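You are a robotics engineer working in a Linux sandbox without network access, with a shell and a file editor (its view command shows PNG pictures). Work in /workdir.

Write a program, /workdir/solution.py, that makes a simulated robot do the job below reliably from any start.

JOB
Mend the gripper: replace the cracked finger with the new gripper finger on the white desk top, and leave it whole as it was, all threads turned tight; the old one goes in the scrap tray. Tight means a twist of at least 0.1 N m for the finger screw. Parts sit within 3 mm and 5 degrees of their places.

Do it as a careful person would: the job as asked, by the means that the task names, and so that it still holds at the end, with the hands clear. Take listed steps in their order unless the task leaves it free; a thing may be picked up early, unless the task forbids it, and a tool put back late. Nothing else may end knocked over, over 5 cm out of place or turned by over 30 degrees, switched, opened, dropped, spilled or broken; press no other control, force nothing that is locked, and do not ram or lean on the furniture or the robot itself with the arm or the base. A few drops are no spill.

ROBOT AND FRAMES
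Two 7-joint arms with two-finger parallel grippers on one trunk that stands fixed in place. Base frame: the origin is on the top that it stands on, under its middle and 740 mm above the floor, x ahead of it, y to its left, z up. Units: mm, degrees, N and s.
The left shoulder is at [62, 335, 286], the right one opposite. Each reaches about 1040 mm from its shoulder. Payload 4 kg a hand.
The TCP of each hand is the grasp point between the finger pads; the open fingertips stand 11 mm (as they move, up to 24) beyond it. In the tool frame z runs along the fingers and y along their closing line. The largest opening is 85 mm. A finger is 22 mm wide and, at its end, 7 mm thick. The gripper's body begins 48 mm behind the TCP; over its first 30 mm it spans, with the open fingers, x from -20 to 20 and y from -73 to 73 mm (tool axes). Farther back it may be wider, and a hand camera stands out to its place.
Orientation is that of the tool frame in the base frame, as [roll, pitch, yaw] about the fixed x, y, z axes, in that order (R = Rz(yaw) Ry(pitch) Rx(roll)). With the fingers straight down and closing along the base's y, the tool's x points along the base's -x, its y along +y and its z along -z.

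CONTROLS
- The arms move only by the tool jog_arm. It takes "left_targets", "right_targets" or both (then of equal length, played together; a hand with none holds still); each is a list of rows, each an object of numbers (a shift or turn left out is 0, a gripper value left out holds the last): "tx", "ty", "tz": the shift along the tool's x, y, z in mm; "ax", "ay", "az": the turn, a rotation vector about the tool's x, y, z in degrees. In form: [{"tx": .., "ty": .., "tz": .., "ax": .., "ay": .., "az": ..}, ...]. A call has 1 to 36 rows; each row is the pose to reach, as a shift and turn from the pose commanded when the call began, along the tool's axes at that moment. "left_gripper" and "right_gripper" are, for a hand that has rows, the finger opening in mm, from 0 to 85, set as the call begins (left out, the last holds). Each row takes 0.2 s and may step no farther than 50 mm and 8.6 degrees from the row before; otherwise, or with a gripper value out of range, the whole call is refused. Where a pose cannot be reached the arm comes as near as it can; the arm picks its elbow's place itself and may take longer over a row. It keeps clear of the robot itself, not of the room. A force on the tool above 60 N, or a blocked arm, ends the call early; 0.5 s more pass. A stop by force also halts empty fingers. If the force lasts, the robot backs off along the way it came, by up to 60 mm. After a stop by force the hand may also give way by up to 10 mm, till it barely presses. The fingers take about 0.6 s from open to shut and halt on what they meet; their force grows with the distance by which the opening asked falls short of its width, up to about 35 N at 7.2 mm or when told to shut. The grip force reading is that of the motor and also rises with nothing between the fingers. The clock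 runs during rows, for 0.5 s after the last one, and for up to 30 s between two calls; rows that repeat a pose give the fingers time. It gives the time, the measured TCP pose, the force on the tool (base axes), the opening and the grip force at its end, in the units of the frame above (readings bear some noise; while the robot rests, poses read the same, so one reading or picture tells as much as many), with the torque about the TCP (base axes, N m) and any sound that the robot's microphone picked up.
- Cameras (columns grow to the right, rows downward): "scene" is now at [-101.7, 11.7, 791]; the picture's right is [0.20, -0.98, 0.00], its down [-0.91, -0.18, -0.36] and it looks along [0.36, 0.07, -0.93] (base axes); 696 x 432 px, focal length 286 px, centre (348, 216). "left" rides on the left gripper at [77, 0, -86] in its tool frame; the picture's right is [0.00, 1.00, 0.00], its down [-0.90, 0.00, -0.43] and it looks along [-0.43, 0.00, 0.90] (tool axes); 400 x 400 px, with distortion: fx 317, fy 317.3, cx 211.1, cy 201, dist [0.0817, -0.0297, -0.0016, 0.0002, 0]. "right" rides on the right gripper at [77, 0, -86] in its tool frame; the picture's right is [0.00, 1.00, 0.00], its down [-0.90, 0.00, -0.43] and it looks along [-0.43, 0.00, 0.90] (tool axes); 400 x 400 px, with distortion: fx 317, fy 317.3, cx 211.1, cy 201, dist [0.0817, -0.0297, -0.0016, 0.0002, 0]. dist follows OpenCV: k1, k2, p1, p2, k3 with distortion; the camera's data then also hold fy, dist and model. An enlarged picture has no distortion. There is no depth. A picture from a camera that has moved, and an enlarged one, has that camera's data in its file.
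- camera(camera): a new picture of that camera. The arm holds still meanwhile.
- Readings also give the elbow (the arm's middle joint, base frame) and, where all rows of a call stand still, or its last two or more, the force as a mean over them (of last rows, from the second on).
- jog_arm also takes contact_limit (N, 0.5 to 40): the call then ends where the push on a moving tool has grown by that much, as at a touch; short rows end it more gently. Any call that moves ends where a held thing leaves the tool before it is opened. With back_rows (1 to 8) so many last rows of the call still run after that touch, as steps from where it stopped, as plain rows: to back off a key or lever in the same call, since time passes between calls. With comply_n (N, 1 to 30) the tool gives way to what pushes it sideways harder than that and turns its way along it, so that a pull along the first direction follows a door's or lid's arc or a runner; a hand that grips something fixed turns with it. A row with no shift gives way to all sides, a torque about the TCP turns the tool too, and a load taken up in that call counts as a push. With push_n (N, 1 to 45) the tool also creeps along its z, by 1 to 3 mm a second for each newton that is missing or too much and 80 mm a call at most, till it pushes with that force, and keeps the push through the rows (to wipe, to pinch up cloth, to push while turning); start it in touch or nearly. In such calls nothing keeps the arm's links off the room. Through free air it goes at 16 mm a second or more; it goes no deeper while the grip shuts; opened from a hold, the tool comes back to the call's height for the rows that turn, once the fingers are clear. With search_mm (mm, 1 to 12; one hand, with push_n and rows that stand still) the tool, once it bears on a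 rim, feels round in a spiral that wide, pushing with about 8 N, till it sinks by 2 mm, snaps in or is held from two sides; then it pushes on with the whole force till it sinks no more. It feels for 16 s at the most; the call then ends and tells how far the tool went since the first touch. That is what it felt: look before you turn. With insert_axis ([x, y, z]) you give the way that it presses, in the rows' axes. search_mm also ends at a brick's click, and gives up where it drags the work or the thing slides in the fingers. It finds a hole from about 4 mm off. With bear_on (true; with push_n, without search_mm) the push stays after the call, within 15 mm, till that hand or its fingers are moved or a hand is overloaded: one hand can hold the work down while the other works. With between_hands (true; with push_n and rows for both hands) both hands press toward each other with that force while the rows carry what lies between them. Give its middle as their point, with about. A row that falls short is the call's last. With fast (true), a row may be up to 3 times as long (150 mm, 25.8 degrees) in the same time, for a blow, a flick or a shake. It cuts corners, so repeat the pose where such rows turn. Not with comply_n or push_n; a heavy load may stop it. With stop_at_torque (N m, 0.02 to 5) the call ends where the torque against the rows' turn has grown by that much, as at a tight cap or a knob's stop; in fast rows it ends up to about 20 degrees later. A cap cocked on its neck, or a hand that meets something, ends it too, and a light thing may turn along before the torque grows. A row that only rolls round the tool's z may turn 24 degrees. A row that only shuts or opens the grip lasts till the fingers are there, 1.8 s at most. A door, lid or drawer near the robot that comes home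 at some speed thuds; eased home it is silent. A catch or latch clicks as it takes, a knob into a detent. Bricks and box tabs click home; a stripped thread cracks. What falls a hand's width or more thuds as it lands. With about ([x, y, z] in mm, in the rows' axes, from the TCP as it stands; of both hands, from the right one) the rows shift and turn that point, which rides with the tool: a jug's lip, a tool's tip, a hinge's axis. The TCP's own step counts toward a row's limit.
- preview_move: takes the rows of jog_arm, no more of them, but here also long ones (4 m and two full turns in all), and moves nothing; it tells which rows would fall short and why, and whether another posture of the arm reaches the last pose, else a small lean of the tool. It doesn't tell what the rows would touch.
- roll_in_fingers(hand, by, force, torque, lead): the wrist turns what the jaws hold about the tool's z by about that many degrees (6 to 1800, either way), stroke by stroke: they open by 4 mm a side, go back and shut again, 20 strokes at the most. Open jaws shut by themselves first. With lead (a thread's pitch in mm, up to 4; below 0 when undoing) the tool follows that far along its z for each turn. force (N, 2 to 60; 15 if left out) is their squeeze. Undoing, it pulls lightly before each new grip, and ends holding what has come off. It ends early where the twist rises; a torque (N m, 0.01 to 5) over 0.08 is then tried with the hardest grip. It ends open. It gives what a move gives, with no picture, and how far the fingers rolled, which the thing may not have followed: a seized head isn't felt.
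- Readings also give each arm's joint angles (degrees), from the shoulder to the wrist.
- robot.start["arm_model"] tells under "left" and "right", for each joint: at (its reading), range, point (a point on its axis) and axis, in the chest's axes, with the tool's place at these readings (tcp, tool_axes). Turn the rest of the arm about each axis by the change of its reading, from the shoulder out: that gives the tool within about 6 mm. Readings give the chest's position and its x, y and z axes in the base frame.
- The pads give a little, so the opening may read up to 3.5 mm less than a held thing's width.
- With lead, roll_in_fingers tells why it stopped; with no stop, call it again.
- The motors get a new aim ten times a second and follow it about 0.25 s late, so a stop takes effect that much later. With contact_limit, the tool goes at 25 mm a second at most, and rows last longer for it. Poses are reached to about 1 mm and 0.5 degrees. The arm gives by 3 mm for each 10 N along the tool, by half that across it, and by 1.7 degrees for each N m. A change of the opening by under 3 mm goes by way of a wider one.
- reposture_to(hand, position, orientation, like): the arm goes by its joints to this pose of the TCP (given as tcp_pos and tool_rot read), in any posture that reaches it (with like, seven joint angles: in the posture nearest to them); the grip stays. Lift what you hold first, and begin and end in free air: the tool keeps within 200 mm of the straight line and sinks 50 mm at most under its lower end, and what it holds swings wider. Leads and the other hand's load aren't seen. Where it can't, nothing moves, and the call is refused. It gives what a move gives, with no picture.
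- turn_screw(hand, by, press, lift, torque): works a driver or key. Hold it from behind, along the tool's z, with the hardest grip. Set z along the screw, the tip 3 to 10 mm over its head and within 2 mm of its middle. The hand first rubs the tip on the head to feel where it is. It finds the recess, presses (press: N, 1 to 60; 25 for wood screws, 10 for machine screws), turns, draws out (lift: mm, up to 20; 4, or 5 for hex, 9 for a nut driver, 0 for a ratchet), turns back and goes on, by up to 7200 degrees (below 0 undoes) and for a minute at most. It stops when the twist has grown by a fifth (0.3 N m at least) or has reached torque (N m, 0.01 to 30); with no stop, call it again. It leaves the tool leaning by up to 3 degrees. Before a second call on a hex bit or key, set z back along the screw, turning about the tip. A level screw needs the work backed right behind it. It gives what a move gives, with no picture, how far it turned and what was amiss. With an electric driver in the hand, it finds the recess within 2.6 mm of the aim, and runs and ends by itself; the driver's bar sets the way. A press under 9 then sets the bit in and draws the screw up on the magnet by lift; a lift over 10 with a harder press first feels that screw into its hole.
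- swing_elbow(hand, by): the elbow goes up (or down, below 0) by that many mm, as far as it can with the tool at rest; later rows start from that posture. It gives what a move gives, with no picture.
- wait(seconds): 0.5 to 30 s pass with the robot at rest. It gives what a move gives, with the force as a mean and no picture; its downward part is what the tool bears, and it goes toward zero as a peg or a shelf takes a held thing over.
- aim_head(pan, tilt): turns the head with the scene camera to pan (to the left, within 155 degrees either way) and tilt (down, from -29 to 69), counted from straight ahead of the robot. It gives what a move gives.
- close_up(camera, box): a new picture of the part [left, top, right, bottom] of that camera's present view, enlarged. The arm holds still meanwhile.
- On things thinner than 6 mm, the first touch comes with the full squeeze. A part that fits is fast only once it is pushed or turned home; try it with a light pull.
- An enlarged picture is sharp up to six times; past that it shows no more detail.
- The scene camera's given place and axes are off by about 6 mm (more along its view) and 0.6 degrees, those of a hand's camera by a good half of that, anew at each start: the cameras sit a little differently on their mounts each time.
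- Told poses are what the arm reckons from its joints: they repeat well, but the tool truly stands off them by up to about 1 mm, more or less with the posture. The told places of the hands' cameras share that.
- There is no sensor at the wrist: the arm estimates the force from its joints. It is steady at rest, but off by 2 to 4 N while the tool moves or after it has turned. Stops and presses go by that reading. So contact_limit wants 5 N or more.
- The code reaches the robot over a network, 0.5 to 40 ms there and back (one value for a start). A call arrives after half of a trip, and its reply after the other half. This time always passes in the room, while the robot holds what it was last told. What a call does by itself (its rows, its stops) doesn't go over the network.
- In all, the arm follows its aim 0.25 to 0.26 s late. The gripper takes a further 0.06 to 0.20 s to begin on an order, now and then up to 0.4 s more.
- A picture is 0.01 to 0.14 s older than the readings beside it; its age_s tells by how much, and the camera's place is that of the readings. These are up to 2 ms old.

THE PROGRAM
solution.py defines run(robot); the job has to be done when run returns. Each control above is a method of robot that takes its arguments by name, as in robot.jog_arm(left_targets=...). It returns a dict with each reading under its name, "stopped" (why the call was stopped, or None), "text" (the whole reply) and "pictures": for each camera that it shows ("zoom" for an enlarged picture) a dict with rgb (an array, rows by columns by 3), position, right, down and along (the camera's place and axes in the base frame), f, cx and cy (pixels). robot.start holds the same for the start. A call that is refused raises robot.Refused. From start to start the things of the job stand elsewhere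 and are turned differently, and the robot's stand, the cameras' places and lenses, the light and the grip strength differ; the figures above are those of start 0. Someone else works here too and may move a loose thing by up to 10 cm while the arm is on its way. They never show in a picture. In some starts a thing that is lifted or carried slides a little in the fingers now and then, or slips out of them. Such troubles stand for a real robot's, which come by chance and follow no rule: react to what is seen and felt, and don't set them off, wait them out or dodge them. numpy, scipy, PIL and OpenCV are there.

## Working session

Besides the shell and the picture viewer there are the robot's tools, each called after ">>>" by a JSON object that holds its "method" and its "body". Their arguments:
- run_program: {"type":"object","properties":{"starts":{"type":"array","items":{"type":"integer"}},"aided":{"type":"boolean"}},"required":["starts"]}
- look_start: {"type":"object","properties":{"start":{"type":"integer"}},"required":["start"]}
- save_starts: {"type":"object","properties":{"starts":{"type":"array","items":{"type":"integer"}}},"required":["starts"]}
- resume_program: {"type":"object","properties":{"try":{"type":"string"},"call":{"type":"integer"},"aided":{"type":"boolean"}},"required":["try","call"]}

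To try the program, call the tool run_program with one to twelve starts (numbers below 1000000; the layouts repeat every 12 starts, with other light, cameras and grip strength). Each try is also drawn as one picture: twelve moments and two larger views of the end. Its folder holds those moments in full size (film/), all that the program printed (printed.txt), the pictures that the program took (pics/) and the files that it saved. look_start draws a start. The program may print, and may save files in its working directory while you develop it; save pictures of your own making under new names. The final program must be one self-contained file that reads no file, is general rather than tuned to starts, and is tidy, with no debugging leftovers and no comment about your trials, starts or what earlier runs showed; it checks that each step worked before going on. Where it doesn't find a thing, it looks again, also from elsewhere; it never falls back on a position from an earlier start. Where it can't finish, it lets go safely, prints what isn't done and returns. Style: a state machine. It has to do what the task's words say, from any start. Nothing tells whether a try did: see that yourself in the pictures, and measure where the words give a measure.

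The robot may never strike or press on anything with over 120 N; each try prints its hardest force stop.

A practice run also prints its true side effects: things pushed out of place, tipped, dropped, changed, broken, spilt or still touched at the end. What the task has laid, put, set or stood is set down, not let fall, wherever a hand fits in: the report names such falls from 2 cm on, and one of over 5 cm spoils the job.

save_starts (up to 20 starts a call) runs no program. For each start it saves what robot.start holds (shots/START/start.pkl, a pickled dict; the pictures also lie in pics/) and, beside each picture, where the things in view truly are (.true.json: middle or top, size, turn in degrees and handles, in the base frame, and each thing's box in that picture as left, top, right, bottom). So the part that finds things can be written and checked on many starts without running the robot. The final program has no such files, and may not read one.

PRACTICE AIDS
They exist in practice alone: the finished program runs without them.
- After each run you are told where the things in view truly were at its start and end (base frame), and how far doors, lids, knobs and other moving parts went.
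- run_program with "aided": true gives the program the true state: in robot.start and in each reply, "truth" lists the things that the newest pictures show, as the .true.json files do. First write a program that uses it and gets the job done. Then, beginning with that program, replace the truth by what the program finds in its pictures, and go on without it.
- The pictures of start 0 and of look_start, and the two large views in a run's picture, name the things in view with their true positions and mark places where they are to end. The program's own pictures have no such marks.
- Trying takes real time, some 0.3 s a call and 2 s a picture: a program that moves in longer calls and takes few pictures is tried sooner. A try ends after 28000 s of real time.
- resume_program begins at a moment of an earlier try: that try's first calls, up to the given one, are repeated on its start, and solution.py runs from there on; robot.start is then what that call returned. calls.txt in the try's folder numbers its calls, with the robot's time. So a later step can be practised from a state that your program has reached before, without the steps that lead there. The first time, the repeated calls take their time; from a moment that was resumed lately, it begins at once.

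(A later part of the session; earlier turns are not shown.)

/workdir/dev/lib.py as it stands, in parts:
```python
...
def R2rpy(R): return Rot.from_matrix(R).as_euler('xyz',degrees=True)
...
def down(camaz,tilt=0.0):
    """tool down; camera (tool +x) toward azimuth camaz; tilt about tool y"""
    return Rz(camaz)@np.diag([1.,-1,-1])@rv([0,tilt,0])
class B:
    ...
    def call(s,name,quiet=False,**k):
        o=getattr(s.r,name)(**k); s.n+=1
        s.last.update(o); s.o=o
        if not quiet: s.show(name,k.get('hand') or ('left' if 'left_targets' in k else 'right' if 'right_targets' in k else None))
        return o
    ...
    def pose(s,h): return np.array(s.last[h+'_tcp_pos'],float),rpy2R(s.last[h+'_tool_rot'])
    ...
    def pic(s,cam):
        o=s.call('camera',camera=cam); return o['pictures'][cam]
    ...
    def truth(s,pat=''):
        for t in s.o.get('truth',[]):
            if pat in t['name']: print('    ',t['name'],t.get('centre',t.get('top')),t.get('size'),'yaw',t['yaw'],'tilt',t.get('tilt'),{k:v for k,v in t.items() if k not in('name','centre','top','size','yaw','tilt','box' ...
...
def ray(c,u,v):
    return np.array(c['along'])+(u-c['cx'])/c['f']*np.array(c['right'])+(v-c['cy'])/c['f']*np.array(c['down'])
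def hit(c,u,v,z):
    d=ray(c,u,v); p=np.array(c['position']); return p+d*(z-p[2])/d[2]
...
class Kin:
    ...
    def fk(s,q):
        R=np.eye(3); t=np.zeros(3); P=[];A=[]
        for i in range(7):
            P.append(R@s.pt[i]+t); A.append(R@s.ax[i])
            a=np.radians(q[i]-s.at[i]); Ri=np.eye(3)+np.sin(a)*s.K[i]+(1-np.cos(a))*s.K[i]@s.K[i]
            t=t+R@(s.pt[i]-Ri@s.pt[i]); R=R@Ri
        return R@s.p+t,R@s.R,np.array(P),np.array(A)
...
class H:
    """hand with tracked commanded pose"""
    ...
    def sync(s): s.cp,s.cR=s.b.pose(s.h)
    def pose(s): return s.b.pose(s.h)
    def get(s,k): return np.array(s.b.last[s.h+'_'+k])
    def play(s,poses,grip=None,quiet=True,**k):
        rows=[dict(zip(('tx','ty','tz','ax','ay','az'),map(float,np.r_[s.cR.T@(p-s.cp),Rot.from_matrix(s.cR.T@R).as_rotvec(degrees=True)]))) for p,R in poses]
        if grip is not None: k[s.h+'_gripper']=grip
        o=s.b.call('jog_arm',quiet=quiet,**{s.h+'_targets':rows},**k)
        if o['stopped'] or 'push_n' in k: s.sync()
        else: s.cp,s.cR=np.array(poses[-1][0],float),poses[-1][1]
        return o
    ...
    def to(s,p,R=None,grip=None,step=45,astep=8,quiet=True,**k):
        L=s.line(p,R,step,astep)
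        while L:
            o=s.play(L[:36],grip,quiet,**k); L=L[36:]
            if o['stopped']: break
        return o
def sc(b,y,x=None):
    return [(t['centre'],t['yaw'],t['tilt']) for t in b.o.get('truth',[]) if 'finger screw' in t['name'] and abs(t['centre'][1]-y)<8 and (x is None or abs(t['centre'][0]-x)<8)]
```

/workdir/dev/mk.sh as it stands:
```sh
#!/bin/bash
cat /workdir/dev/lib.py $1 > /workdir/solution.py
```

View /workdir/pics/m.png

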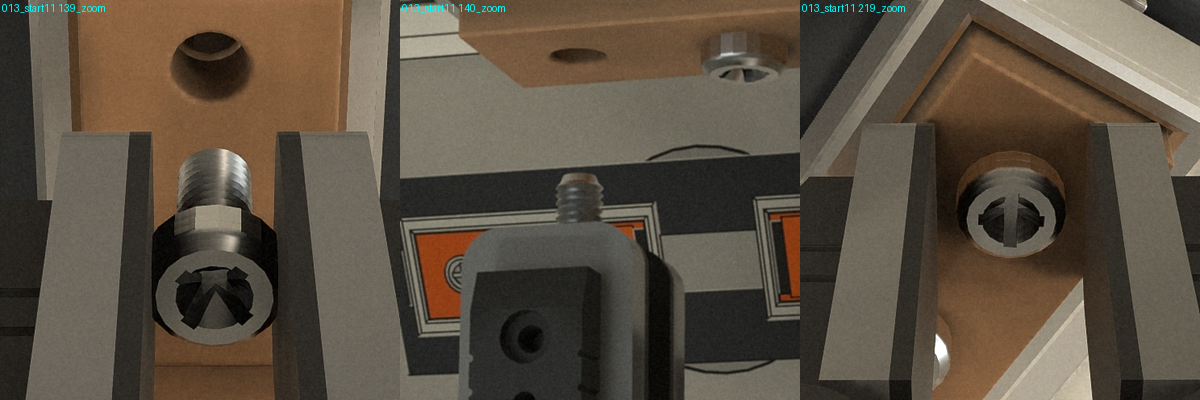

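```bash
cd /workdir
cat > dev/e8.py <<'EOF'
def run(robot):
    b=B(robot); h=H(b,'left')
    S=np.array([109.7,88.9,104.0]); A=32
    def stroke(a0,a1,st,hold=8):
        h.to(S,down(90+a0),grip=14.5)
        h.play([(S,down(90+a0))],grip=0)
        for a in np.arange(a0,a1+st/2,st):
            h.play([(S,down(90+a))]*hold)
            print(a,h.pose()[0]-S,round(h.get('tool_rot')[2]-90-a,2),h.get('wrist_force'),h.get('wrist_torque'),h.get('opening'),h.get('grasp_force'),sc(b,89)[0][1])
        h.play([(h.cp,h.cR)],grip=14.5)
    stroke(32,-32,-16)
    stroke(32,-28,-4)
    print('undo')
    stroke(-28,28,4)
EOF
dev/mk.sh dev/e8.py
```

```text
(no output)
```

>>> {"method": "resume_program", "body": {"try": "runs/013_start11", "call": 164, "aided": true}}

```text
start 11: the program ran to its end; ended at 360 s after 45 calls; force stops 0; side effects: none; picture: runs/014_start11/film.png
truly, at the start (base frame, mm): gripper finger middle [222.0, -95.0, 35.0], turned -131.0 degrees; gripper finger middle [110.0, -29.0, 109.0], turned -90.0 degrees; cracked finger middle [110.0, 69.0, 109.0], turned 90.0 degrees; scrap tray top [53.0, -170.0, 4.0], turned 95.0 degrees; screw holder middle [244.0, 67.0, 7.0], turned 103.0 degrees; cross screwdriver middle [226.0, 225.0, 15.0], turned 161.0 degrees
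truly, at the end (base frame, mm): gripper finger middle [222.0, -95.0, 35.0], turned -131.0 degrees; gripper finger middle [110.0, -29.0, 109.0], turned -90.0 degrees; finger screw middle [110.0, -27.0, 77.0], turned 90.0 degrees; finger screw middle [110.0, -49.0, 77.0], turned 90.0 degrees; finger screw middle [110.0, 67.0, 77.0], turned 90.0 degrees; finger screw middle [110.0, 89.0, 78.0], turned 91.0 degrees; cracked finger middle [110.0, 69.0, 109.0], turned 90.0 degrees; scrap tray top [53.0, -170.0, 4.0], turned 95.0 degrees; screw holder middle [244.0, 67.0, 7.0], turned 103.0 degrees; cross screwdriver middle [226.0, 225.0, 15.0], turned 161.0 degrees; scrap tray middle [53.0, -170.0, 14.0], turned 95.0 degrees; leaflet middle [-179.0, 32.0, 133.0], turned 90.0 degrees
.4  2.4] 0.1 [0.  3.2 8.8] [-0.19 -0.03 -0.12] 10.5 42.9 72.0
-32.0 [-0.2 -0.3  2.4] 0.3 [ 0.5  3.1 10.1] [-0.14  0.08  0.01] 10.5 43.0 57.0
32.0 [-0.1  0.4  2.4] 0.3 [1.  2.6 7.4] [-0.08 -0.01 -0.12] 10.5 42.8 57.0
28.0 [-0.1  0.3  2.4] 0.1 [0.7 1.8 7.2] [0.02 0.14 0.02] 10.5 42.5 52.0
24.0 [-0.1  0.2  2.4] 0.3 [0.5 1.7 8.2] [-0.16  0.   -0.05] 10.5 42.8 50.0
20.0 [0.  0.2 2.4] 0.3 [0.  1.6 7.5] [-0.04 -0.08 -0.1 ] 10.5 42.9 47.0
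16.0 [0.  0.  2.4] 0.4 [1.2 1.6 7.8] [-0.14  0.12 -0.11] 10.5 42.7 45.0
12.0 [ 0.  -0.1  2.4] 0.3 [1.8 2.4 8. ] [-0.02  0.12 -0.14] 10.5 42.5 43.0
8.0 [ 0.1 -0.2  2.3] 0.1 [0.7 2.1 8.5] [-0.03 -0.01 -0.11] 10.5 43.2 42.0
4.0 [ 0.  -0.4  2.3] 0.2 [1.1 1.3 7.5] [ 0.    0.1  -0.03] 10.7 43.2 40.0
0.0 [ 0.1 -0.4  2.3] 0.1 [1.1 0.3 8. ] [-0.14  0.04 -0.15] 10.7 42.4 39.0
-4.0 [ 0.1 -0.2  2.3] 0.2 [2.1 1.1 9.3] [-0.13  0.03 -0.21] 10.7 42.8 38.0
-8.0 [ 0.  -0.4  2.3] -0.1 [1.5 2.2 9.4] [-0.07  0.08 -0.09] 10.7 43.1 38.0
-12.0 [-0.1 -0.3  2.3] 0.2 [0.9 1.5 8. ] [-0.14 -0.1  -0.09] 10.7 42.7 38.0
-16.0 [-0.1 -0.3  2.3] -0.2 [0.5 0.4 7.4] [-0.13 -0.04 -0.1 ] 10.7 43.1 38.0
-20.0 [-0.2 -0.4  2.3] -0.1 [ 1.1 -0.2 10.7] [-0.17 -0.12 -0.17] 10.5 42.8 38.0
-24.0 [-0.3 -0.3  2.3] -0.1 [1.4 0.9 7.2] [-0.05  0.15 -0.24] 10.5 43.4 38.0
-28.0 [-0.3 -0.3  2.3] 0.3 [ 1.8 -0.2  8.5] [-0.03  0.14 -0.24] 10.5 42.8 38.0
undo
-28.0 [-0.3 -0.3  2.4] 0.3 [ 1.2  1.  -0.1] [-0.16  0.17 -0.25] 10.5 42.8 38.0
-24.0 [-0.3 -0.4  2.4] -0.1 [0.6 0.3 5.2] [-0.11  0.13 -0.3 ] 10.5 42.6 40.0
-20.0 [-0.3 -0.4  2.3] -0.1 [1.4 0.  8.4] [ 0.04  0.06 -0.22] 10.5 42.9 44.0
-16.0 [-0.3 -0.3  2.4] -0.4 [ 0.9 -0.1  9.1] [ 0.1   0.08 -0.26] 10.5 43.2 46.0
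-12.0 [-0.2 -0.3  2.3] -0.3 [1.8 0.9 8.5] [ 0.04  0.08 -0.29] 10.5 42.7 49.0
-8.0 [-0.1 -0.4  2.3] -0.2 [1.8 0.8 5.4] [-0.28  0.21 -0.27] 10.5 43.0 54.0
-4.0 [-0.1 -0.4  2.3] 0.0 [1.8 0.5 5.5] [-0.1   0.16 -0.28] 10.5 42.8 58.0
0.0 [ 0.  -0.3  2.3] -0.1 [1.1 0.1 5.8] [ 0.08  0.11 -0.24] 10.5 43.2 62.0
4.0 [ 0.  -0.3  2.3] -0.3 [1.7 1.  6.2] [-0.05  0.04 -0.15] 10.5 42.8 66.0
8.0 [ 0.1 -0.3  2.3] -0.1 [ 4.3  1.4 10.2] [-0.09  0.11 -0.14] 10.5 43.2 70.0
12.0 [ 0.1 -0.4  2.3] 0.0 [0.7 0.4 6.2] [ 0.03 -0.1  -0.17] 10.5 42.1 75.0
16.0 [ 0.2 -0.3  2.3] 0.0 [ 2.5  0.9 10. ] [-0.05 -0.1  -0.23] 10.5 42.1 79.0
20.0 [ 0.2 -0.3  2.3] 0.0 [2.5 1.  9.4] [ 0.01 -0.19 -0.14] 10.5 42.9 83.0
24.0 [ 0.3 -0.3  2.3] -0.1 [3.3 0.4 7.3] [-0.09  0.    0.02] 10.5 42.6 87.0
28.0 [ 0.3 -0.2  2.3] 0.1 [ 3.5 -0.5  6.2] [ 0.13 -0.01  0.01] 10.5 42.9 91.0
```

```bash
cd /workdir; cat > dev/e9.py <<'EOF'
def run(robot):
    b=B(robot); h=H(b,'left')
    S=np.array([109.7,88.9,105.0])
    for g in (9.5,9.5,9,8.5,8,7,6,5,4,0,0):
        h.to(S,down(90+25),grip=14.5)
        h.play([(S,down(90+25))],grip=g)
        h.play([(S,down(90+a)) for a in np.linspace(20,-25,10)])
        print(g,h.pose()[0]-S,h.get('wrist_force'),h.get('wrist_torque')[2],h.get('opening'),h.get('grasp_force'),sc(b,89)[0])
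        h.play([(h.cp,h.cR)],grip=14.5)
    for T in (0.05,0.1,0.15,0.2,0.25,0.3,.4):
        h.to(S,down(90+25),grip=14.5)
        h.play([(S,down(90+25))],grip=0)
        o=h.play([(S,down(90+a)) for a in np.linspace(20,-25,10)],stop_at_torque=T)
        print(T,h.get('tool_rot')[2],h.get('wrist_force'),h.get('wrist_torque')[2],h.get('opening'),sc(b,89)[0],(o['stopped'] or '')[:100])
        h.play([(h.cp,h.cR)],grip=14.5)
    h.to(S,down(90-25),grip=14.5)
    h.play([(h.cp,h.cR)],grip=0)
    for a in range(-20,30,5):
        h.play([(S,down(90+a))]); print(sc(b,89)[0][0][2],sc(b,89)[0][1],end='; ')
EOF
dev/mk.sh dev/e9.py
```

```text
(no output)
```

>>> {"method": "resume_program", "body": {"try": "runs/013_start11", "call": 164, "aided": true}}

```text
start 11: the program ran to its end; ended at 395 s after 84 calls; force stops 0; side effects: gr cracked is still touched; gr screw3 is still touched; picture: runs/015_start11/film.png
truly, at the start (base frame, mm): gripper finger middle [222.0, -95.0, 35.0], turned -131.0 degrees; gripper finger middle [110.0, -29.0, 109.0], turned -90.0 degrees; cracked finger middle [110.0, 69.0, 109.0], turned 90.0 degrees; scrap tray top [53.0, -170.0, 4.0], turned 95.0 degrees; screw holder middle [244.0, 67.0, 7.0], turned 103.0 degrees; cross screwdriver middle [226.0, 225.0, 15.0], turned 161.0 degrees
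truly, at the end (base frame, mm): gripper finger middle [222.0, -95.0, 35.0], turned -131.0 degrees; gripper finger middle [110.0, -29.0, 109.0], turned -90.0 degrees; finger screw middle [110.0, -27.0, 77.0], turned 90.0 degrees; finger screw middle [110.0, -49.0, 77.0], turned 90.0 degrees; finger screw middle [110.0, 67.0, 77.0], turned 90.0 degrees; finger screw middle [110.0, 89.0, 77.0], turned 32.0 degrees; cracked finger middle [110.0, 69.0, 109.0], turned 90.0 degrees; scrap tray top [53.0, -170.0, 4.0], turned 95.0 degrees; screw holder middle [244.0, 67.0, 7.0], turned 103.0 degrees; cross screwdriver middle [226.0, 225.0, 15.0], turned 161.0 degrees; scrap tray middle [53.0, -170.0, 14.0], turned 95.0 degrees; leaflet middle [-179.0, 32.0, 133.0], turned 90.0 degrees
9.5 [-0.3 -0.5  1.3] [1.4 1.7 4.1] -0.08 10.5 5.4 ([110.0, 89.0, 78.0], 94.0, 0)
9.5 [-0.3 -0.3  1.2] [0.3 0.2 2.7] -0.25 10.5 7.0 ([110.0, 89.0, 77.0], 57.0, 0)
9 [-0.2  0.   1.3] [-0.2  2.1  2.3] -0.24 10.5 2.1 ([110.0, 89.0, 77.0], 37.0, 0)
8.5 [-0.2 -0.5  1.3] [-1.7  2.   6.5] -0.14 10.5 8.1 ([110.0, 89.0, 77.0], 37.0, 0)
8 [-0.3 -0.5  1.3] [-3.   1.2  5.8] -0.14 10.5 15.3 ([110.0, 89.0, 77.0], 37.0, 0)
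7 [-0.1 -0.5  1.4] [-1.6  2.8  8.2] -0.18 10.5 17.8 ([110.0, 89.0, 77.0], 37.0, 0)
6 [-0.1 -0.4  1.2] [-2.4  1.9  8.3] -0.18 10.5 18.3 ([110.0, 89.0, 77.0], 36.0, 0)
5 [ 0.  -0.8  1.3] [-1.5  1.7  8.7] -0.11 10.5 25.7 ([110.0, 89.0, 77.0], 36.0, 0)
4 [-0.3 -0.7  1.2] [-1.   1.4  7.8] -0.24 10.5 26.9 ([110.0, 89.0, 77.0], 35.0, 0)
0 [-0.5 -0.7  1.3] [-1.   3.4  9.2] -0.25 10.5 43.2 ([110.0, 89.0, 77.0], 31.0, 0)
0 [-0.4 -0.9  1.5] [-1.7  2.5  7.3] -0.08 10.5 41.0 ([110.0, 89.0, 77.0], 30.0, 0)
0.05 114.8 [ 0.6 -0.4  2.3] -0.07 10.5 ([110.0, 89.0, 77.0], 30.0, 0) stopped in row 2 (left hand): the torque grew by the amount asked; the commanded pose is now the mea
0.1 112.9 [0.7 2.2 1.8] -0.02 10.5 ([110.0, 89.0, 77.0], 30.0, 0) stopped in row 2 (left hand): the torque grew by the amount asked; the commanded pose is now the mea
0.15 65.3 [0.7 0.8 2.5] -0.15 10.7 ([110.0, 89.0, 77.0], 30.0, 0) 
0.2 107.8 [-0.5  0.   0. ] -0.01 10.5 ([110.0, 89.0, 77.0], 30.0, 0) stopped in row 3 (left hand): the torque grew by the amount asked; the commanded pose is now the mea
0.25 90.3 [1.6 0.9 0.2] 0.14 10.5 ([110.0, 89.0, 77.0], 30.0, 0) stopped in row 7 (left hand): the torque grew by the amount asked; the commanded pose is now the mea
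0.3 65.2 [-1.1  1.1  4.3] -0.04 10.7 ([110.0, 89.0, 77.0], 29.0, 0) 
0.4 65.2 [0.3 1.2 4. ] 0.0 10.7 ([110.0, 89.0, 77.0], 29.0, 0) 
77.0 29.0; 77.0 29.0; 77.0 30.0; 77.0 30.0; 77.0 30.0; 77.0 30.0; 77.0 30.0; 77.0 31.0; 77.0 31.0; 77.0 32.0;
```

>>> {"method": "resume_program", "body": {"try": "runs/007_start11", "call": 17, "aided": true}}

```text
start 11: the program ran to its end; ended at 143 s after 84 calls; force stops 0; side effects: gr screw3 is still touched; picture: runs/016_start11/film.png
truly, at the start (base frame, mm): gripper finger middle [222.0, -95.0, 35.0], turned -131.0 degrees; gripper finger middle [110.0, -29.0, 109.0], turned -90.0 degrees; cracked finger middle [110.0, 69.0, 109.0], turned 90.0 degrees; scrap tray top [53.0, -170.0, 4.0], turned 95.0 degrees; screw holder middle [244.0, 67.0, 7.0], turned 103.0 degrees; cross screwdriver middle [226.0, 225.0, 15.0], turned 161.0 degrees
truly, at the end (base frame, mm): gripper finger middle [222.0, -95.0, 35.0], turned -131.0 degrees; gripper finger middle [110.0, -29.0, 109.0], turned -90.0 degrees; finger screw middle [110.0, -27.0, 77.0], turned 90.0 degrees; finger screw middle [110.0, -49.0, 77.0], turned 90.0 degrees; finger screw middle [110.0, 67.0, 77.0], turned 90.0 degrees; finger screw middle [110.0, 89.0, 77.0], turned 84.0 degrees; cracked finger middle [110.0, 69.0, 109.0], turned 90.0 degrees; scrap tray top [53.0, -170.0, 4.0], turned 95.0 degrees; screw holder middle [244.0, 67.0, 7.0], turned 103.0 degrees; cross screwdriver middle [226.0, 225.0, 15.0], turned 161.0 degrees; scrap tray middle [53.0, -170.0, 14.0], turned 95.0 degrees; leaflet middle [-179.0, 32.0, 133.0], turned 90.0 degrees
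9.5 [-0.1 -0.2  1.3] [ 0.7 -0.2  3.6] -0.11 10.5 2.3 ([110.0, 89.0, 77.0], 90.0, 0)
9.5 [-0.2 -0.4  1.3] [-0.7  0.3  2.2] -0.1 10.5 2.2 ([110.0, 89.0, 77.0], 89.0, 0)
9 [-0.3 -0.5  1.3] [-0.4  0.4  3.7] -0.13 10.5 8.2 ([110.0, 89.0, 77.0], 89.0, 0)
8.5 [-0.2 -0.3  1.3] [-0.1  1.2  3.3] -0.26 10.5 8.1 ([110.0, 89.0, 77.0], 89.0, 0)
8 [-0.3 -0.4  1.3] [-0.3  0.3  3.1] -0.19 10.5 9.5 ([110.0, 89.0, 77.0], 89.0, 0)
7 [-0.3 -0.6  1.3] [-1.5  0.6  2.8] -0.04 10.5 23.8 ([110.0, 89.0, 77.0], 82.0, 0)
6 [-0.4 -0.7  1.3] [-0.7 -0.1  3.4] -0.05 10.5 20.8 ([110.0, 89.0, 77.0], 81.0, 0)
5 [-0.4 -0.7  1.3] [ 0.3 -0.3  2.5] -0.12 10.5 25.5 ([110.0, 89.0, 77.0], 81.0, 0)
4 [-0.4 -0.7  1.3] [-0.2 -0.2  2.9] -0.08 10.5 25.0 ([110.0, 89.0, 77.0], 80.0, 0)
0 [-0.4 -0.8  1.4] [ 0.2 -0.9  2.8] 0.0 10.5 42.7 ([110.0, 89.0, 77.0], 75.0, 0)
0 [-0.3 -0.6  1.4] [ 0.  -0.1  2.9] 0.03 10.5 42.8 ([110.0, 89.0, 77.0], 74.0, 0)
0.05 114.4 [-0.4  0.1  0.8] -0.08 10.7 ([110.0, 89.0, 77.0], 76.0, 0) stopped in row 2 (left hand): the torque grew by the amount asked; the commanded pose is now the mea
0.1 111.6 [0.2 0.8 0.5] -0.02 10.5 ([110.0, 89.0, 77.0], 79.0, 0) stopped in row 3 (left hand): the torque grew by the amount asked; the commanded pose is now the mea
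0.15 105.8 [0.9 1.7 0.5] 0.02 10.5 ([110.0, 89.0, 77.0], 81.0, 0) stopped in row 4 (left hand): the torque grew by the amount asked; the commanded pose is now the mea
0.2 65.5 [-0.5  1.5  4.6] 0.0 10.5 ([110.0, 89.0, 77.0], 75.0, 0) 
0.25 65.8 [ 0.2 -0.2  4.1] 0.03 10.5 ([110.0, 89.0, 77.0], 74.0, 0) 
0.3 65.7 [-1.3  2.1  3.7] 0.03 10.5 ([110.0, 89.0, 77.0], 73.0, 0) 
0.4 65.7 [-0.8 -0.8  1.6] 0.1 10.5 ([110.0, 89.0, 77.0], 72.0, 0) 
77.0 73.0; 77.0 73.0; 77.0 73.0; 77.0 74.0; 77.0 74.0; 77.0 74.0; 77.0 74.0; 77.0 77.0; 77.0 80.0; 77.0 84.0;
```

```bash
cd /workdir
cat > dev/g1.py <<'EOF'
import sys; sys.path.insert(0,'/workdir/dev')
from lib import *
def cam(f):
    c=json.load(open(f)); return {k:np.array(v) if isinstance(v,list) else v for k,v in c.items()}
c=cam('/workdir/runs/007_start11/pics/009_zoom.json')
def hx(u,v,x):
    d=ray(c,u/1.25,v/1.25); return c['position']+d*(x-c['position'][0])/d[0]
for n,u,v,x in [('s outer',147,172,110),('s inner',249,165,110),('base back',298,132,122),('base front',368,125,122),('top back',343,447,122),('top front',376,444,122),('foot outer top',73,143,122),('pad low',377,280,120),('pad low f',391,280,120),('pad top',390,446,120),('rim',48,105,127),('rim2',401,82,127)]:
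    print(n,hx(u,v,x))
c=cam('/workdir/runs/004_start1/pics/006_zoom.json')
for n,u,v,z in [('s outer',800,320,86),('s inner',948,320,86),('base back',1033,240,82),('base back',1030,380,82),('foot',720,235,82),('foot',720,381,82),('foot',1150,233,82),('rim',694,196,77),('rim',1174,194,77),('rim',697,398,77),('pocket',712,217,77),('pocket',1157,215,77)]:
    print(n,hit(c,(u-600)/1.5,v/1.5,z))
EOF
python3 dev/g1.py
cat > dev/e10.py <<'EOF'
def run(robot):
    b=B(robot); h=H(b,'left')
    S=np.array([109.7,88.9,105.5])
    h.to(S-[0,3,0],down(90),grip=14.5)
    h.play([(h.cp,h.cR)],grip=0)
    for d in range(0,14,1):
        h.play([(S+[0,d-3+.5,0],down(90)),(S+[0,d-3+1,0],down(90))])
        print(d,h.pose()[0]-S,h.get('wrist_force'),h.get('opening'),h.get('grasp_force'),sc(b,89)[0][1])
EOF
dev/mk.sh dev/e10.py
```

```text
s outer [110.    92.94  88.29]
s inner [110.    71.27  88.39]
base back [122.    58.43  86.19]
base front [122.    44.81  85.89]
top back [122.    50.42 146.73]
top front [122.    44.35 146.33]
foot outer top [122.   104.56  84.81]
pad low [120.    43.95 115.61]
pad low f [120.    41.32 115.75]
pad top [120.    42.12 146.56]
rim [127.   108.08  78.18]
rim2 [127.    37.6   79.68]
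s outer [192.97 -83.92  86.  ]
s inner [193.01 -61.84  86.  ]
base back [181.87 -49.37  82.  ]
base back [204.6  -48.06  82.  ]
foot [181.02 -95.79  82.  ]
foot [204.69 -96.14  82.  ]
foot [180.82 -32.13  82.  ]
rim [176.55 -99.77  77.  ]
rim [176.36 -27.83  77.  ]
rim [ 209.88 -100.04   77.  ]
pocket [179.82 -97.12  77.  ]
pocket [179.63 -30.01  77.  ]
```

>>> {"method": "resume_program", "body": {"try": "runs/007_start11", "call": 17, "aided": true}}

```text
start 11: the program ran to its end; ended at 35 s after 16 calls; force stops 0; side effects: gr screw3 is still touched; picture: runs/017_start11/film.png
truly, at the start (base frame, mm): gripper finger middle [222.0, -95.0, 35.0], turned -131.0 degrees; gripper finger middle [110.0, -29.0, 109.0], turned -90.0 degrees; cracked finger middle [110.0, 69.0, 109.0], turned 90.0 degrees; scrap tray top [53.0, -170.0, 4.0], turned 95.0 degrees; screw holder middle [244.0, 67.0, 7.0], turned 103.0 degrees; cross screwdriver middle [226.0, 225.0, 15.0], turned 161.0 degrees
truly, at the end (base frame, mm): gripper finger middle [222.0, -95.0, 35.0], turned -131.0 degrees; gripper finger middle [110.0, -29.0, 109.0], turned -90.0 degrees; finger screw middle [110.0, -27.0, 77.0], turned 90.0 degrees; finger screw middle [110.0, -49.0, 77.0], turned 90.0 degrees; finger screw middle [110.0, 67.0, 77.0], turned 90.0 degrees; finger screw middle [110.0, 89.0, 77.0], turned 90.0 degrees; cracked finger middle [110.0, 69.0, 109.0], turned 90.0 degrees; scrap tray top [53.0, -170.0, 4.0], turned 95.0 degrees; screw holder middle [244.0, 67.0, 7.0], turned 103.0 degrees; cross screwdriver middle [226.0, 225.0, 15.0], turned 161.0 degrees; scrap tray middle [53.0, -170.0, 14.0], turned 95.0 degrees; leaflet middle [-179.0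, 32.0, 133.0], turned 90.0 degrees
0 [-0.1 -3.   0.8] [ 0.1 -1.2  3.2] 10.5 42.8 90.0
1 [-0.1 -3.   0.8] [ 0.5 -3.   1.9] 10.5 43.3 90.0
2 [-0.1 -3.   0.8] [ 0.6 -4.6  1.6] 10.5 43.1 90.0
3 [-0.1 -2.9  0.8] [ 0.9 -4.7  0.6] 10.5 42.7 90.0
4 [-0.1 -2.8  0.9] [ 1.3 -6.   0.2] 10.5 42.6 90.0
5 [-0.1 -2.7  0.9] [ 1.6 -8.1 -1.2] 10.5 43.4 90.0
6 [-0.1 -2.6  0.9] [ 2.  -9.9 -1.4] 10.5 43.2 90.0
7 [-0.1 -2.5  0.9] [  2.7 -11.7   1.5] 10.5 42.7 90.0
8 [-0.1 -2.4  1. ] [  2.8 -14.4  -1.9] 10.5 42.6 90.0
9 [-0.1 -2.3  1. ] [  2.9 -16.1  -1.6] 10.5 42.8 90.0
10 [ 0.3 -2.   1.3] [  3.2 -18.8  -1.5] 10.5 42.1 90.0
11 [ 0.3 -1.8  1.3] [  3.6 -20.2  -1.6] 10.5 42.6 90.0
12 [ 0.3 -1.7  1.3] [  3.9 -22.6  -1.7] 10.5 42.5 90.0
13 [ 0.  -0.6  1.1] [  3.6 -22.8  -1.4] 10.5 42.5 90.0
```

```bash
cd /workdir
cat > dev/e10.py <<'EOF'
def run(robot):
    b=B(robot); h=H(b,'left')
    S=np.array([109.7,88.9,105.5])
    for sg in (1,):
      h.to(S-[0,4*sg,0],down(90),grip=14.5)
      h.play([(h.cp,h.cR)],grip=0)
      for d in range(0,40,2):
        h.play([(S+[0,sg*(d-4+1),0],down(90)),(S+[0,sg*(d-4+2),0],down(90))])
        print(d,h.pose()[0]-S,h.get('wrist_force'),h.get('opening'),h.get('grasp_force'),sc(b,89)[0][1])
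        if sg*(h.pose()[0]-S)[1]>6: break
EOF
dev/mk.sh dev/e10.py
```

```text
(no output)
```

>>> {"method": "resume_program", "body": {"try": "runs/007_start11", "call": 17, "aided": true}}

```text
start 11: the program ran to its end; ended at 33 s after 14 calls; force stops 0; side effects: none; picture: runs/018_start11/film.png
truly, at the start (base frame, mm): gripper finger middle [222.0, -95.0, 35.0], turned -131.0 degrees; gripper finger middle [110.0, -29.0, 109.0], turned -90.0 degrees; cracked finger middle [110.0, 69.0, 109.0], turned 90.0 degrees; scrap tray top [53.0, -170.0, 4.0], turned 95.0 degrees; screw holder middle [244.0, 67.0, 7.0], turned 103.0 degrees; cross screwdriver middle [226.0, 225.0, 15.0], turned 161.0 degrees
truly, at the end (base frame, mm): gripper finger middle [222.0, -95.0, 35.0], turned -131.0 degrees; gripper finger middle [110.0, -29.0, 109.0], turned -90.0 degrees; finger screw middle [110.0, -27.0, 77.0], turned 90.0 degrees; finger screw middle [110.0, -49.0, 77.0], turned 90.0 degrees; finger screw middle [110.0, 67.0, 77.0], turned 90.0 degrees; finger screw middle [110.0, 89.0, 77.0], turned 90.0 degrees; cracked finger middle [110.0, 69.0, 109.0], turned 90.0 degrees; scrap tray top [53.0, -170.0, 4.0], turned 95.0 degrees; screw holder middle [244.0, 67.0, 7.0], turned 103.0 degrees; cross screwdriver middle [226.0, 225.0, 15.0], turned 161.0 degrees; leaflet middle [-179.0, 32.0, 133.0], turned 90.0 degrees; scrap tray middle [53.0, -170.0, 14.0], turned 95.0 degrees
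0 [-0.1 -4.1  0.8] [-0.1 -3.2  1.7] 10.5 43.0 90.0
2 [-0.1 -3.9  0.9] [ 0.7 -4.   9.6] 10.5 43.0 90.0
4 [-0.1 -3.8  0.9] [ 1.4 -8.3 -0.2] 10.5 42.8 90.0
6 [-0.1 -3.7  0.9] [  1.9 -12.4  -0.8] 10.5 42.7 90.0
8 [-0.1 -3.5  1. ] [  2.5 -16.   -1.2] 10.5 43.2 90.0
10 [-0.1 -3.4  1. ] [  3.5 -19.9  -1.4] 10.5 42.4 90.0
12 [ 0.1 -2.2  1.2] [  3.5 -22.2  -1.2] 10.5 43.1 90.0
14 [ 0.1 -0.1  1.6] [  3.9 -22.4  -1.2] 10.5 43.3 90.0
16 [0.  1.5 1.7] [  3.5 -22.7  -1.5] 10.5 42.7 90.0
18 [0.1 3.1 1.7] [  3.5 -22.8  -1.1] 10.5 42.8 90.0
20 [0.1 5.5 1.9] [  3.8 -23.   -0.9] 10.5 42.9 90.0
22 [ 0.8 16.1  3.7] [ 1.2 -4.8  9.4] 0.0 19.0 90.0
```

```bash
cd /workdir
cat > dev/e11.py <<'EOF'
def run(robot):
    b=B(robot); h=H(b,'left')
    S=np.array([109.7,88.9,105.0])
    for T in (0.1,0.15,0.25):
        h.to(S,down(90+25),grip=14.5)
        o=b.call('roll_in_fingers',hand='left',by=50,force=60,lead=1.0,torque=T); h.sync(); print(sc(b,89))
EOF
dev/mk.sh dev/e11.py
```

```text
(no output)
```

>>> {"method": "resume_program", "body": {"try": "runs/007_start11", "call": 17, "aided": true}}

```text
start 11: the program ran to its end; ended at 50 s after 6 calls; force stops 0; side effects: none; picture: runs/019_start11/film.png
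truly, at the start (base frame, mm): gripper finger middle [222.0, -95.0, 35.0], turned -131.0 degrees; gripper finger middle [110.0, -29.0, 109.0], turned -90.0 degrees; cracked finger middle [110.0, 69.0, 109.0], turned 90.0 degrees; scrap tray top [53.0, -170.0, 4.0], turned 95.0 degrees; screw holder middle [244.0, 67.0, 7.0], turned 103.0 degrees; cross screwdriver middle [226.0, 225.0, 15.0], turned 161.0 degrees
truly, at the end (base frame, mm): gripper finger middle [222.0, -95.0, 35.0], turned -131.0 degrees; gripper finger middle [110.0, -29.0, 109.0], turned -90.0 degrees; finger screw middle [110.0, -27.0, 77.0], turned 90.0 degrees; finger screw middle [110.0, -49.0, 77.0], turned 90.0 degrees; finger screw middle [110.0, 67.0, 77.0], turned 90.0 degrees; finger screw middle [110.0, 89.0, 77.0], turned 74.0 degrees; cracked finger middle [110.0, 69.0, 109.0], turned 90.0 degrees; scrap tray top [53.0, -170.0, 4.0], turned 95.0 degrees; screw holder middle [244.0, 67.0, 7.0], turned 103.0 degrees; cross screwdriver middle [226.0, 225.0, 15.0], turned 161.0 degrees; scrap tray middle [53.0, -170.0, 14.0], turned 95.0 degrees; leaflet middle [-179.0, 32.0, 133.0], turned 90.0 degrees
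2 roll_in_fingers t 33.6 l [109.9, 88.8, 106.2] [180.0, 0.0, 102.2] F [1.2, -0.5, -1.1] T [0.02, 0.1, 0.03] op 16.0 0.0 q [24, 40, -79, 137, 55, 50, 116] STOP the twist at the wrist rose to the torque asked for ['fingers rolled: 2.0', 'strokes: 2', 'stopped: the twist at the wrist rose to the torque asked for']
[([110.0, 89.0, 77.0], 77.0, 0)]
4 roll_in_fingers t 41.6 l [109.7, 88.6, 106.6] [-179.9, 0.2, 65.1] F [-1.1, 0.2, -0.8] T [-0.06, -0.25, -0.17] op 16.0 0.2 q [22, 48, -87, 137, 60, 58, 145]   ['fingers rolled: 50.0', 'strokes: 1']
[([110.0, 89.0, 77.0], 75.0, 0)]
6 roll_in_fingers t 49.9 l [109.9, 89.3, 106.6] [-179.9, -0.4, 65.1] F [1.5, -0.4, -0.4] T [-0.1, 0.21, -0.15] op 16.0 0.1 q [23, 48, -87, 137, 59, 59, 145]   ['fingers rolled: 50.0', 'strokes: 1']
[([110.0, 89.0, 77.0], 74.0, 0)]
```

```bash
cd /workdir
cat > dev/e12.py <<'EOF'
import time
def run(robot):
    t0=time.time()
    b=B(robot); L=H(b,'left'); R=H(b,'right')
    L.play([(L.cp,L.cR)]*5,grip=0); R.play([(R.cp,R.cR)]*5,grip=0)
    print('grip',L.get('grasp_force'),R.get('grasp_force'))
    R.to([330,-420,420],down(120),grip=85); L.to([420,300,420],down(180),grip=85)
    R.to(R.cp,down(120,0))
    R.to([380,-450,380],down(30,-15),quiet=False)
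    b.pic('right'); b.truth('driver'); b.truth('holder')
    b.pic('scene')
    print(t0%10000,time.time()-t0)
EOF
dev/mk.sh dev/e12.py
```

```text
(no output)
```

>>> {"method": "run_program", "body": {"starts": [2,3,7,9,12,16], "aided": true}}

```text
start 2: the program ran to its end; ended at 13 s after 8 calls; force stops 0; side effects: none; picture: runs/020_start2/film.png
truly, at the start (base frame, mm): gripper finger middle [116.0, -109.0, 35.0], turned -176.0 degrees; gripper finger middle [190.0, -171.0, 109.0], turned 90.0 degrees; cracked finger middle [190.0, -269.0, 109.0], turned -90.0 degrees; scrap tray top [246.0, 14.0, 4.0], turned -85.0 degrees; leaflet middle [485.0, -238.0, 133.0], turned -83.0 degrees; safety goggles middle [530.0, -660.0, 37.0], turned -105.0 degrees; cross screwdriver middle [189.0, -438.0, 15.0], turned -2.0 degrees; scrap tray middle [246.0, 14.0, 14.0], turned -85.0 degrees
truly, at the end (base frame, mm): gripper finger middle [116.0, -109.0, 35.0], turned -176.0 degrees; gripper finger middle [190.0, -171.0, 109.0], turned 90.0 degrees; cracked finger middle [190.0, -269.0, 109.0], turned -90.0 degrees; scrap tray top [246.0, 14.0, 4.0], turned -85.0 degrees; leaflet middle [485.0, -238.0, 133.0], turned -83.0 degrees; cross screwdriver middle [189.0, -438.0, 15.0], turned -2.0 degrees
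grip 17.9 17.8
6 jog_arm t 13.4 r [340.5, -428.0, 409.3] [-178.0, 3.2, 99.4] F [-1.4, -3.1, 0.7] T [0.4, -0.45, -0.06] op 85.3 0.0 q [40, 49, 135, 91, -37, 118, -175]   ['right hand out of reach, approached as far as the arm can: row 4 (row 4: joint 6, 7 at its end (1 is at the shoulder); short by 7.0 mm and 9.0 degrees)']
7 camera
     cross screwdriver [189.0, -438.0, 15.0] [204.0, 34.0, 31.0] yaw -2.0 tilt 0 {'foot_top_z': [0.0, 31.0], 'handles': [[132.0, -437.0, 15.0]]}
8 camera
774.2226688861847 14.85514235496521

start 3: the program ran to its end; ended at 14 s after 8 calls; force stops 0; side effects: none; picture: runs/020_start3/film.png
truly, at the start (base frame, mm): gripper finger middle [309.0, -158.0, 35.0], turned -145.0 degrees; gripper finger middle [190.0, -171.0, 109.0], turned 90.0 degrees; cracked finger middle [190.0, -269.0, 109.0], turned -90.0 degrees; scrap tray top [211.0, 25.0, 4.0], turned 62.0 degrees; leaflet middle [512.0, -175.0, 133.0], turned -81.0 degrees; safety goggles middle [530.0, -660.0, 37.0], turned -105.0 degrees; scrap tray middle [211.0, 25.0, 14.0], turned 62.0 degrees
truly, at the end (base frame, mm): gripper finger middle [309.0, -158.0, 35.0], turned -145.0 degrees; gripper finger middle [190.0, -171.0, 109.0], turned 90.0 degrees; cracked finger middle [190.0, -269.0, 109.0], turned -90.0 degrees; scrap tray top [211.0, 25.0, 4.0], turned 62.0 degrees; leaflet middle [512.0, -175.0, 133.0], turned -81.0 degrees
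grip 16.2 16.9
6 jog_arm t 14.1 r [340.4, -428.5, 409.3] [-178.1, 3.6, 99.2] F [2.3, 1.2, 1.2] T [-0.4, 0.29, -0.04] op 85.3 0.1 q [40, 49, 135, 91, -37, 117, -175]   ['right hand out of reach, approached as far as the arm can: row 4 (row 4: joint 6, 7 at its end (1 is at the shoulder); short by 7.0 mm and 9.0 degrees)']
7 camera
8 camera
773.296938419342 14.677806854248047

start 7: the program ran to its end; ended at 13 s after 8 calls; force stops 0; side effects: none; picture: runs/020_start7/film.png
truly, at the start (base frame, mm): gripper finger middle [83.0, 78.0, 35.0], turned -1.0 degrees; gripper finger middle [140.0, -21.0, 109.0], turned 90.0 degrees; cracked finger middle [140.0, -119.0, 109.0], turned -90.0 degrees; scrap tray top [208.0, 186.0, 4.0], turned -101.0 degrees; leaflet middle [442.0, -60.0, 133.0], turned -80.0 degrees; scrap tray middle [208.0, 186.0, 14.0], turned -101.0 degrees; safety goggles middle [480.0, -510.0, 37.0], turned -105.0 degrees; leaflet middle [791.0, -70.0, 133.0], turned 90.0 degrees
truly, at the end (base frame, mm): gripper finger middle [83.0, 78.0, 35.0], turned -1.0 degrees; gripper finger middle [140.0, -21.0, 109.0], turned 90.0 degrees; cracked finger middle [140.0, -119.0, 109.0], turned -90.0 degrees; scrap tray top [208.0, 186.0, 4.0], turned -101.0 degrees; safety goggles middle [480.0, -510.0, 37.0], turned -105.0 degrees
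grip 30.6 28.2
6 jog_arm t 12.5 r [379.6, -450.1, 379.4] [179.9, 15.0, 29.8] F [1.1, -0.8, -4.3] T [-0.1, -0.04, -0.13] op 85.1 0.1 q [-30, 13, -24, 82, 14, 99, 37]   
7 camera
8 camera
793.3714482784271 12.675185680389404

start 9: the program ran to its end; ended at 12 s after 8 calls; force stops 0; side effects: none; picture: runs/020_start9/film.png
truly, at the start (base frame, mm): gripper finger middle [98.0, 194.0, 35.0], turned 15.0 degrees; gripper finger middle [190.0, 29.0, 109.0], turned 90.0 degrees; cracked finger middle [190.0, -69.0, 109.0], turned -90.0 degrees; scrap tray top [243.0, 173.0, 4.0], turned -105.0 degrees; leaflet middle [460.0, -114.0, 133.0], turned -98.0 degrees; scrap tray middle [243.0, 173.0, 14.0], turned -105.0 degrees; tape measure middle [760.0, 440.0, 33.0], turned 115.0 degrees
truly, at the end (base frame, mm): gripper finger middle [98.0, 194.0, 35.0], turned 15.0 degrees; gripper finger middle [190.0, 29.0, 109.0], turned 90.0 degrees; cracked finger middle [190.0, -69.0, 109.0], turned -90.0 degrees; scrap tray top [243.0, 173.0, 4.0], turned -105.0 degrees; safety goggles middle [530.0, -460.0, 37.0], turned -105.0 degrees
grip 28.7 31.3
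6 jog_arm t 11.8 r [380.2, -449.5, 379.7] [179.9, 15.0, 30.2] F [0.8, -3.1, -0.2] T [0.06, 0.0, -0.66] op 85.0 0.0 q [-6, 11, 8, 82, 9, 97, 44]   
7 camera
8 camera
774.6063764095306 13.922073364257812

start 12: the program ran to its end; ended at 12 s after 8 calls; force stops 0; side effects: none; picture: runs/020_start12/film.png
truly, at the start (base frame, mm): gripper finger middle [174.0, -121.0, 35.0], turned 86.0 degrees; gripper finger middle [110.0, -29.0, 109.0], turned -90.0 degrees; cracked finger middle [110.0, 69.0, 109.0], turned 90.0 degrees; scrap tray top [44.0, -176.0, 4.0], turned 39.0 degrees; screw holder middle [248.0, 50.0, 7.0], turned 54.0 degrees
truly, at the end (base frame, mm): gripper finger middle [174.0, -121.0, 35.0], turned 86.0 degrees; gripper finger middle [110.0, -29.0, 109.0], turned -90.0 degrees; cracked finger middle [110.0, 69.0, 109.0], turned 90.0 degrees; scrap tray top [44.0, -176.0, 4.0], turned 39.0 degrees
grip 32.7 32.2
6 jog_arm t 12.1 r [380.3, -449.7, 380.3] [-179.9, 15.0, 29.8] F [1.2, -0.2, -3.2] T [-0.76, -0.2, -0.6] op 85.2 0.0 q [120, -18, 117, 83, 23, 102, 28]   
7 camera
8 camera
773.848005771637 13.530839204788208

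start 16: the program ran to its end; ended at 11 s after 8 calls; force stops 0; side effects: none; picture: runs/020_start16/film.png
truly, at the start (base frame, mm): gripper finger middle [113.0, 12.0, 35.0], turned -32.0 degrees; gripper finger middle [190.0, -71.0, 109.0], turned 90.0 degrees; cracked finger middle [190.0, -169.0, 109.0], turned -90.0 degrees; scrap tray top [238.0, 148.0, 4.0], turned -106.0 degrees; safety goggles middle [530.0, -560.0, 37.0], turned -105.0 degrees; leaflet middle [470.0, -38.0, 133.0], turned -80.0 degrees; cross screwdriver middle [261.0, -330.0, 15.0], turned -7.0 degrees; parts bin middle [810.0, -600.0, 63.0], turned 90.0 degrees; scrap tray middle [238.0, 148.0, 14.0], turned -106.0 degrees
truly, at the end (base frame, mm): gripper finger middle [113.0, 12.0, 35.0], turned -32.0 degrees; gripper finger middle [190.0, -71.0, 109.0], turned 90.0 degrees; cracked finger middle [190.0, -169.0, 109.0], turned -90.0 degrees; scrap tray top [238.0, 148.0, 4.0], turned -106.0 degrees; cross screwdriver middle [261.0, -330.0, 15.0], turned -7.0 degrees; safety goggles middle [530.0, -560.0, 37.0], turned -105.0 degrees
grip 24.6 25.1
6 jog_arm t 11.1 r [340.2, -428.4, 408.5] [-178.0, 3.4, 98.9] F [-0.7, 0.4, -2.6] T [-0.08, 0.08, 0.22] op 85.1 0.0 q [40, 49, 135, 91, -37, 118, -176]   ['right hand out of reach, approached as far as the arm can: row 4 (row 4: joint 6, 7 at its end (1 is at the shoulder); short by 7.0 mm and 9.0 degrees)']
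7 camera
     cross screwdriver [261.0, -330.0, 15.0] [204.0, 34.0, 31.0] yaw -7.0 tilt 0 {'foot_top_z': [0.0, 31.0], 'handles': [[205.0, -324.0, 15.0]]}
8 camera
791.441593170166 10.426993131637573
```

```bash
cd /workdir
cat >> dev/lib.py <<'EOF'
def posture(k,p,R,seeds=None):
    """elbow-up joint angles for a pose; returns (cost,q) or None"""
    p=np.asarray(p,float); best=None
    w=p-310*R[:,2]; az=np.degrees(np.arctan2(w[1]-k.pt[0][1],w[0]-k.pt[0][0]))*k.ax[0][2]
    mid=k.lim.mean(1); half=(k.lim[:,1]-k.lim[:,0])/2
    for q in seeds or [[az,20,0,95,0,65,a] for a in(-100,0,100)]:
        q=np.array(q,float)
        for it in range(70):
            pc,Rc,P,A=k.fk(q)
            e=np.r_[(p-pc)/300,Rot.from_matrix(R@Rc.T).as_rotvec()]
            J=np.r_[np.cross(A,pc-P).T/300,A.T]
            Ji=J.T@np.linalg.inv(J@J.T+1e-3*np.eye(6))
            x=(q-mid)/half; g=-20*x**15; g[2]-=.3*q[2]
            dq=np.degrees(Ji@e)+(g-Ji@(J@g))*(it<55)
            q=np.clip(q+dq*min(1,25/np.abs(dq).max()),k.lim[:,0]+2,k.lim[:,1]-2)
        if np.linalg.norm(e)<3e-3:
            c=(((q-mid)/half)**8).sum()+(q[2]/90)**2
            if best is None or c<best[0]: best=(c,q)
    return best
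def repo(h,k,p,R,quiet=False):
    c,q=posture(k,p,R)
    h.b.call('reposture_to',quiet=quiet,hand=h.h,position=list(map(float,p)),orientation=list(map(float,R2rpy(R))),like=list(map(float,q))); h.sync()
def tr(b,name,start=None):
    return [t for t in (start or b.o)['truth'] if t['name']==name and 'centre' in t]
EOF
cat > dev/e13.py <<'EOF'
def run(robot):
    b=B(robot); L=H(b,'left'); R=H(b,'right'); kl=Kin(robot.start,'left'); kr=Kin(robot.start,'right')
    C=np.array(tr(b,'cracked finger',robot.start)[0]['centre'])
    repo(R,kr,[330,-680,420],down(90))
    b.pic('scene'); b.truth('driver'); b.truth('holder')
    repo(L,kl,[C[0],C[1]-20,330],down(-90)); h=L
    for y,off,A in ((C[1]-20,0,32),(C[1]+2,3,14)):
        S=np.array([C[0],y,105.5])
        P=lambda a,dz=0:(S+[0,0,dz]+down(-90+a)@[off,0,0],down(-90+a))
        h.to(*P(-A,12),grip=15.5)
        h.to(*P(-A,-5),step=1,contact_limit=5,quiet=False); S[2]=h.pose()[0][2]-1
        for i in range(3):
            h.play([P(a) for a in (-A,-A/3,A/3,A)],grip=0)
            print(h.pose()[0]-P(A)[0],h.get('wrist_force'),h.get('opening'),h.get('grasp_force'),h.get('joint angles'),sc(b,y))
            h.play([P(a) for a in (A,A/3,-A/3,-A)],grip=14.5)
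        h.to(*P(0,15))
    b.pic('left')
EOF
dev/mk.sh dev/e13.py
```

```text
(no output)
```

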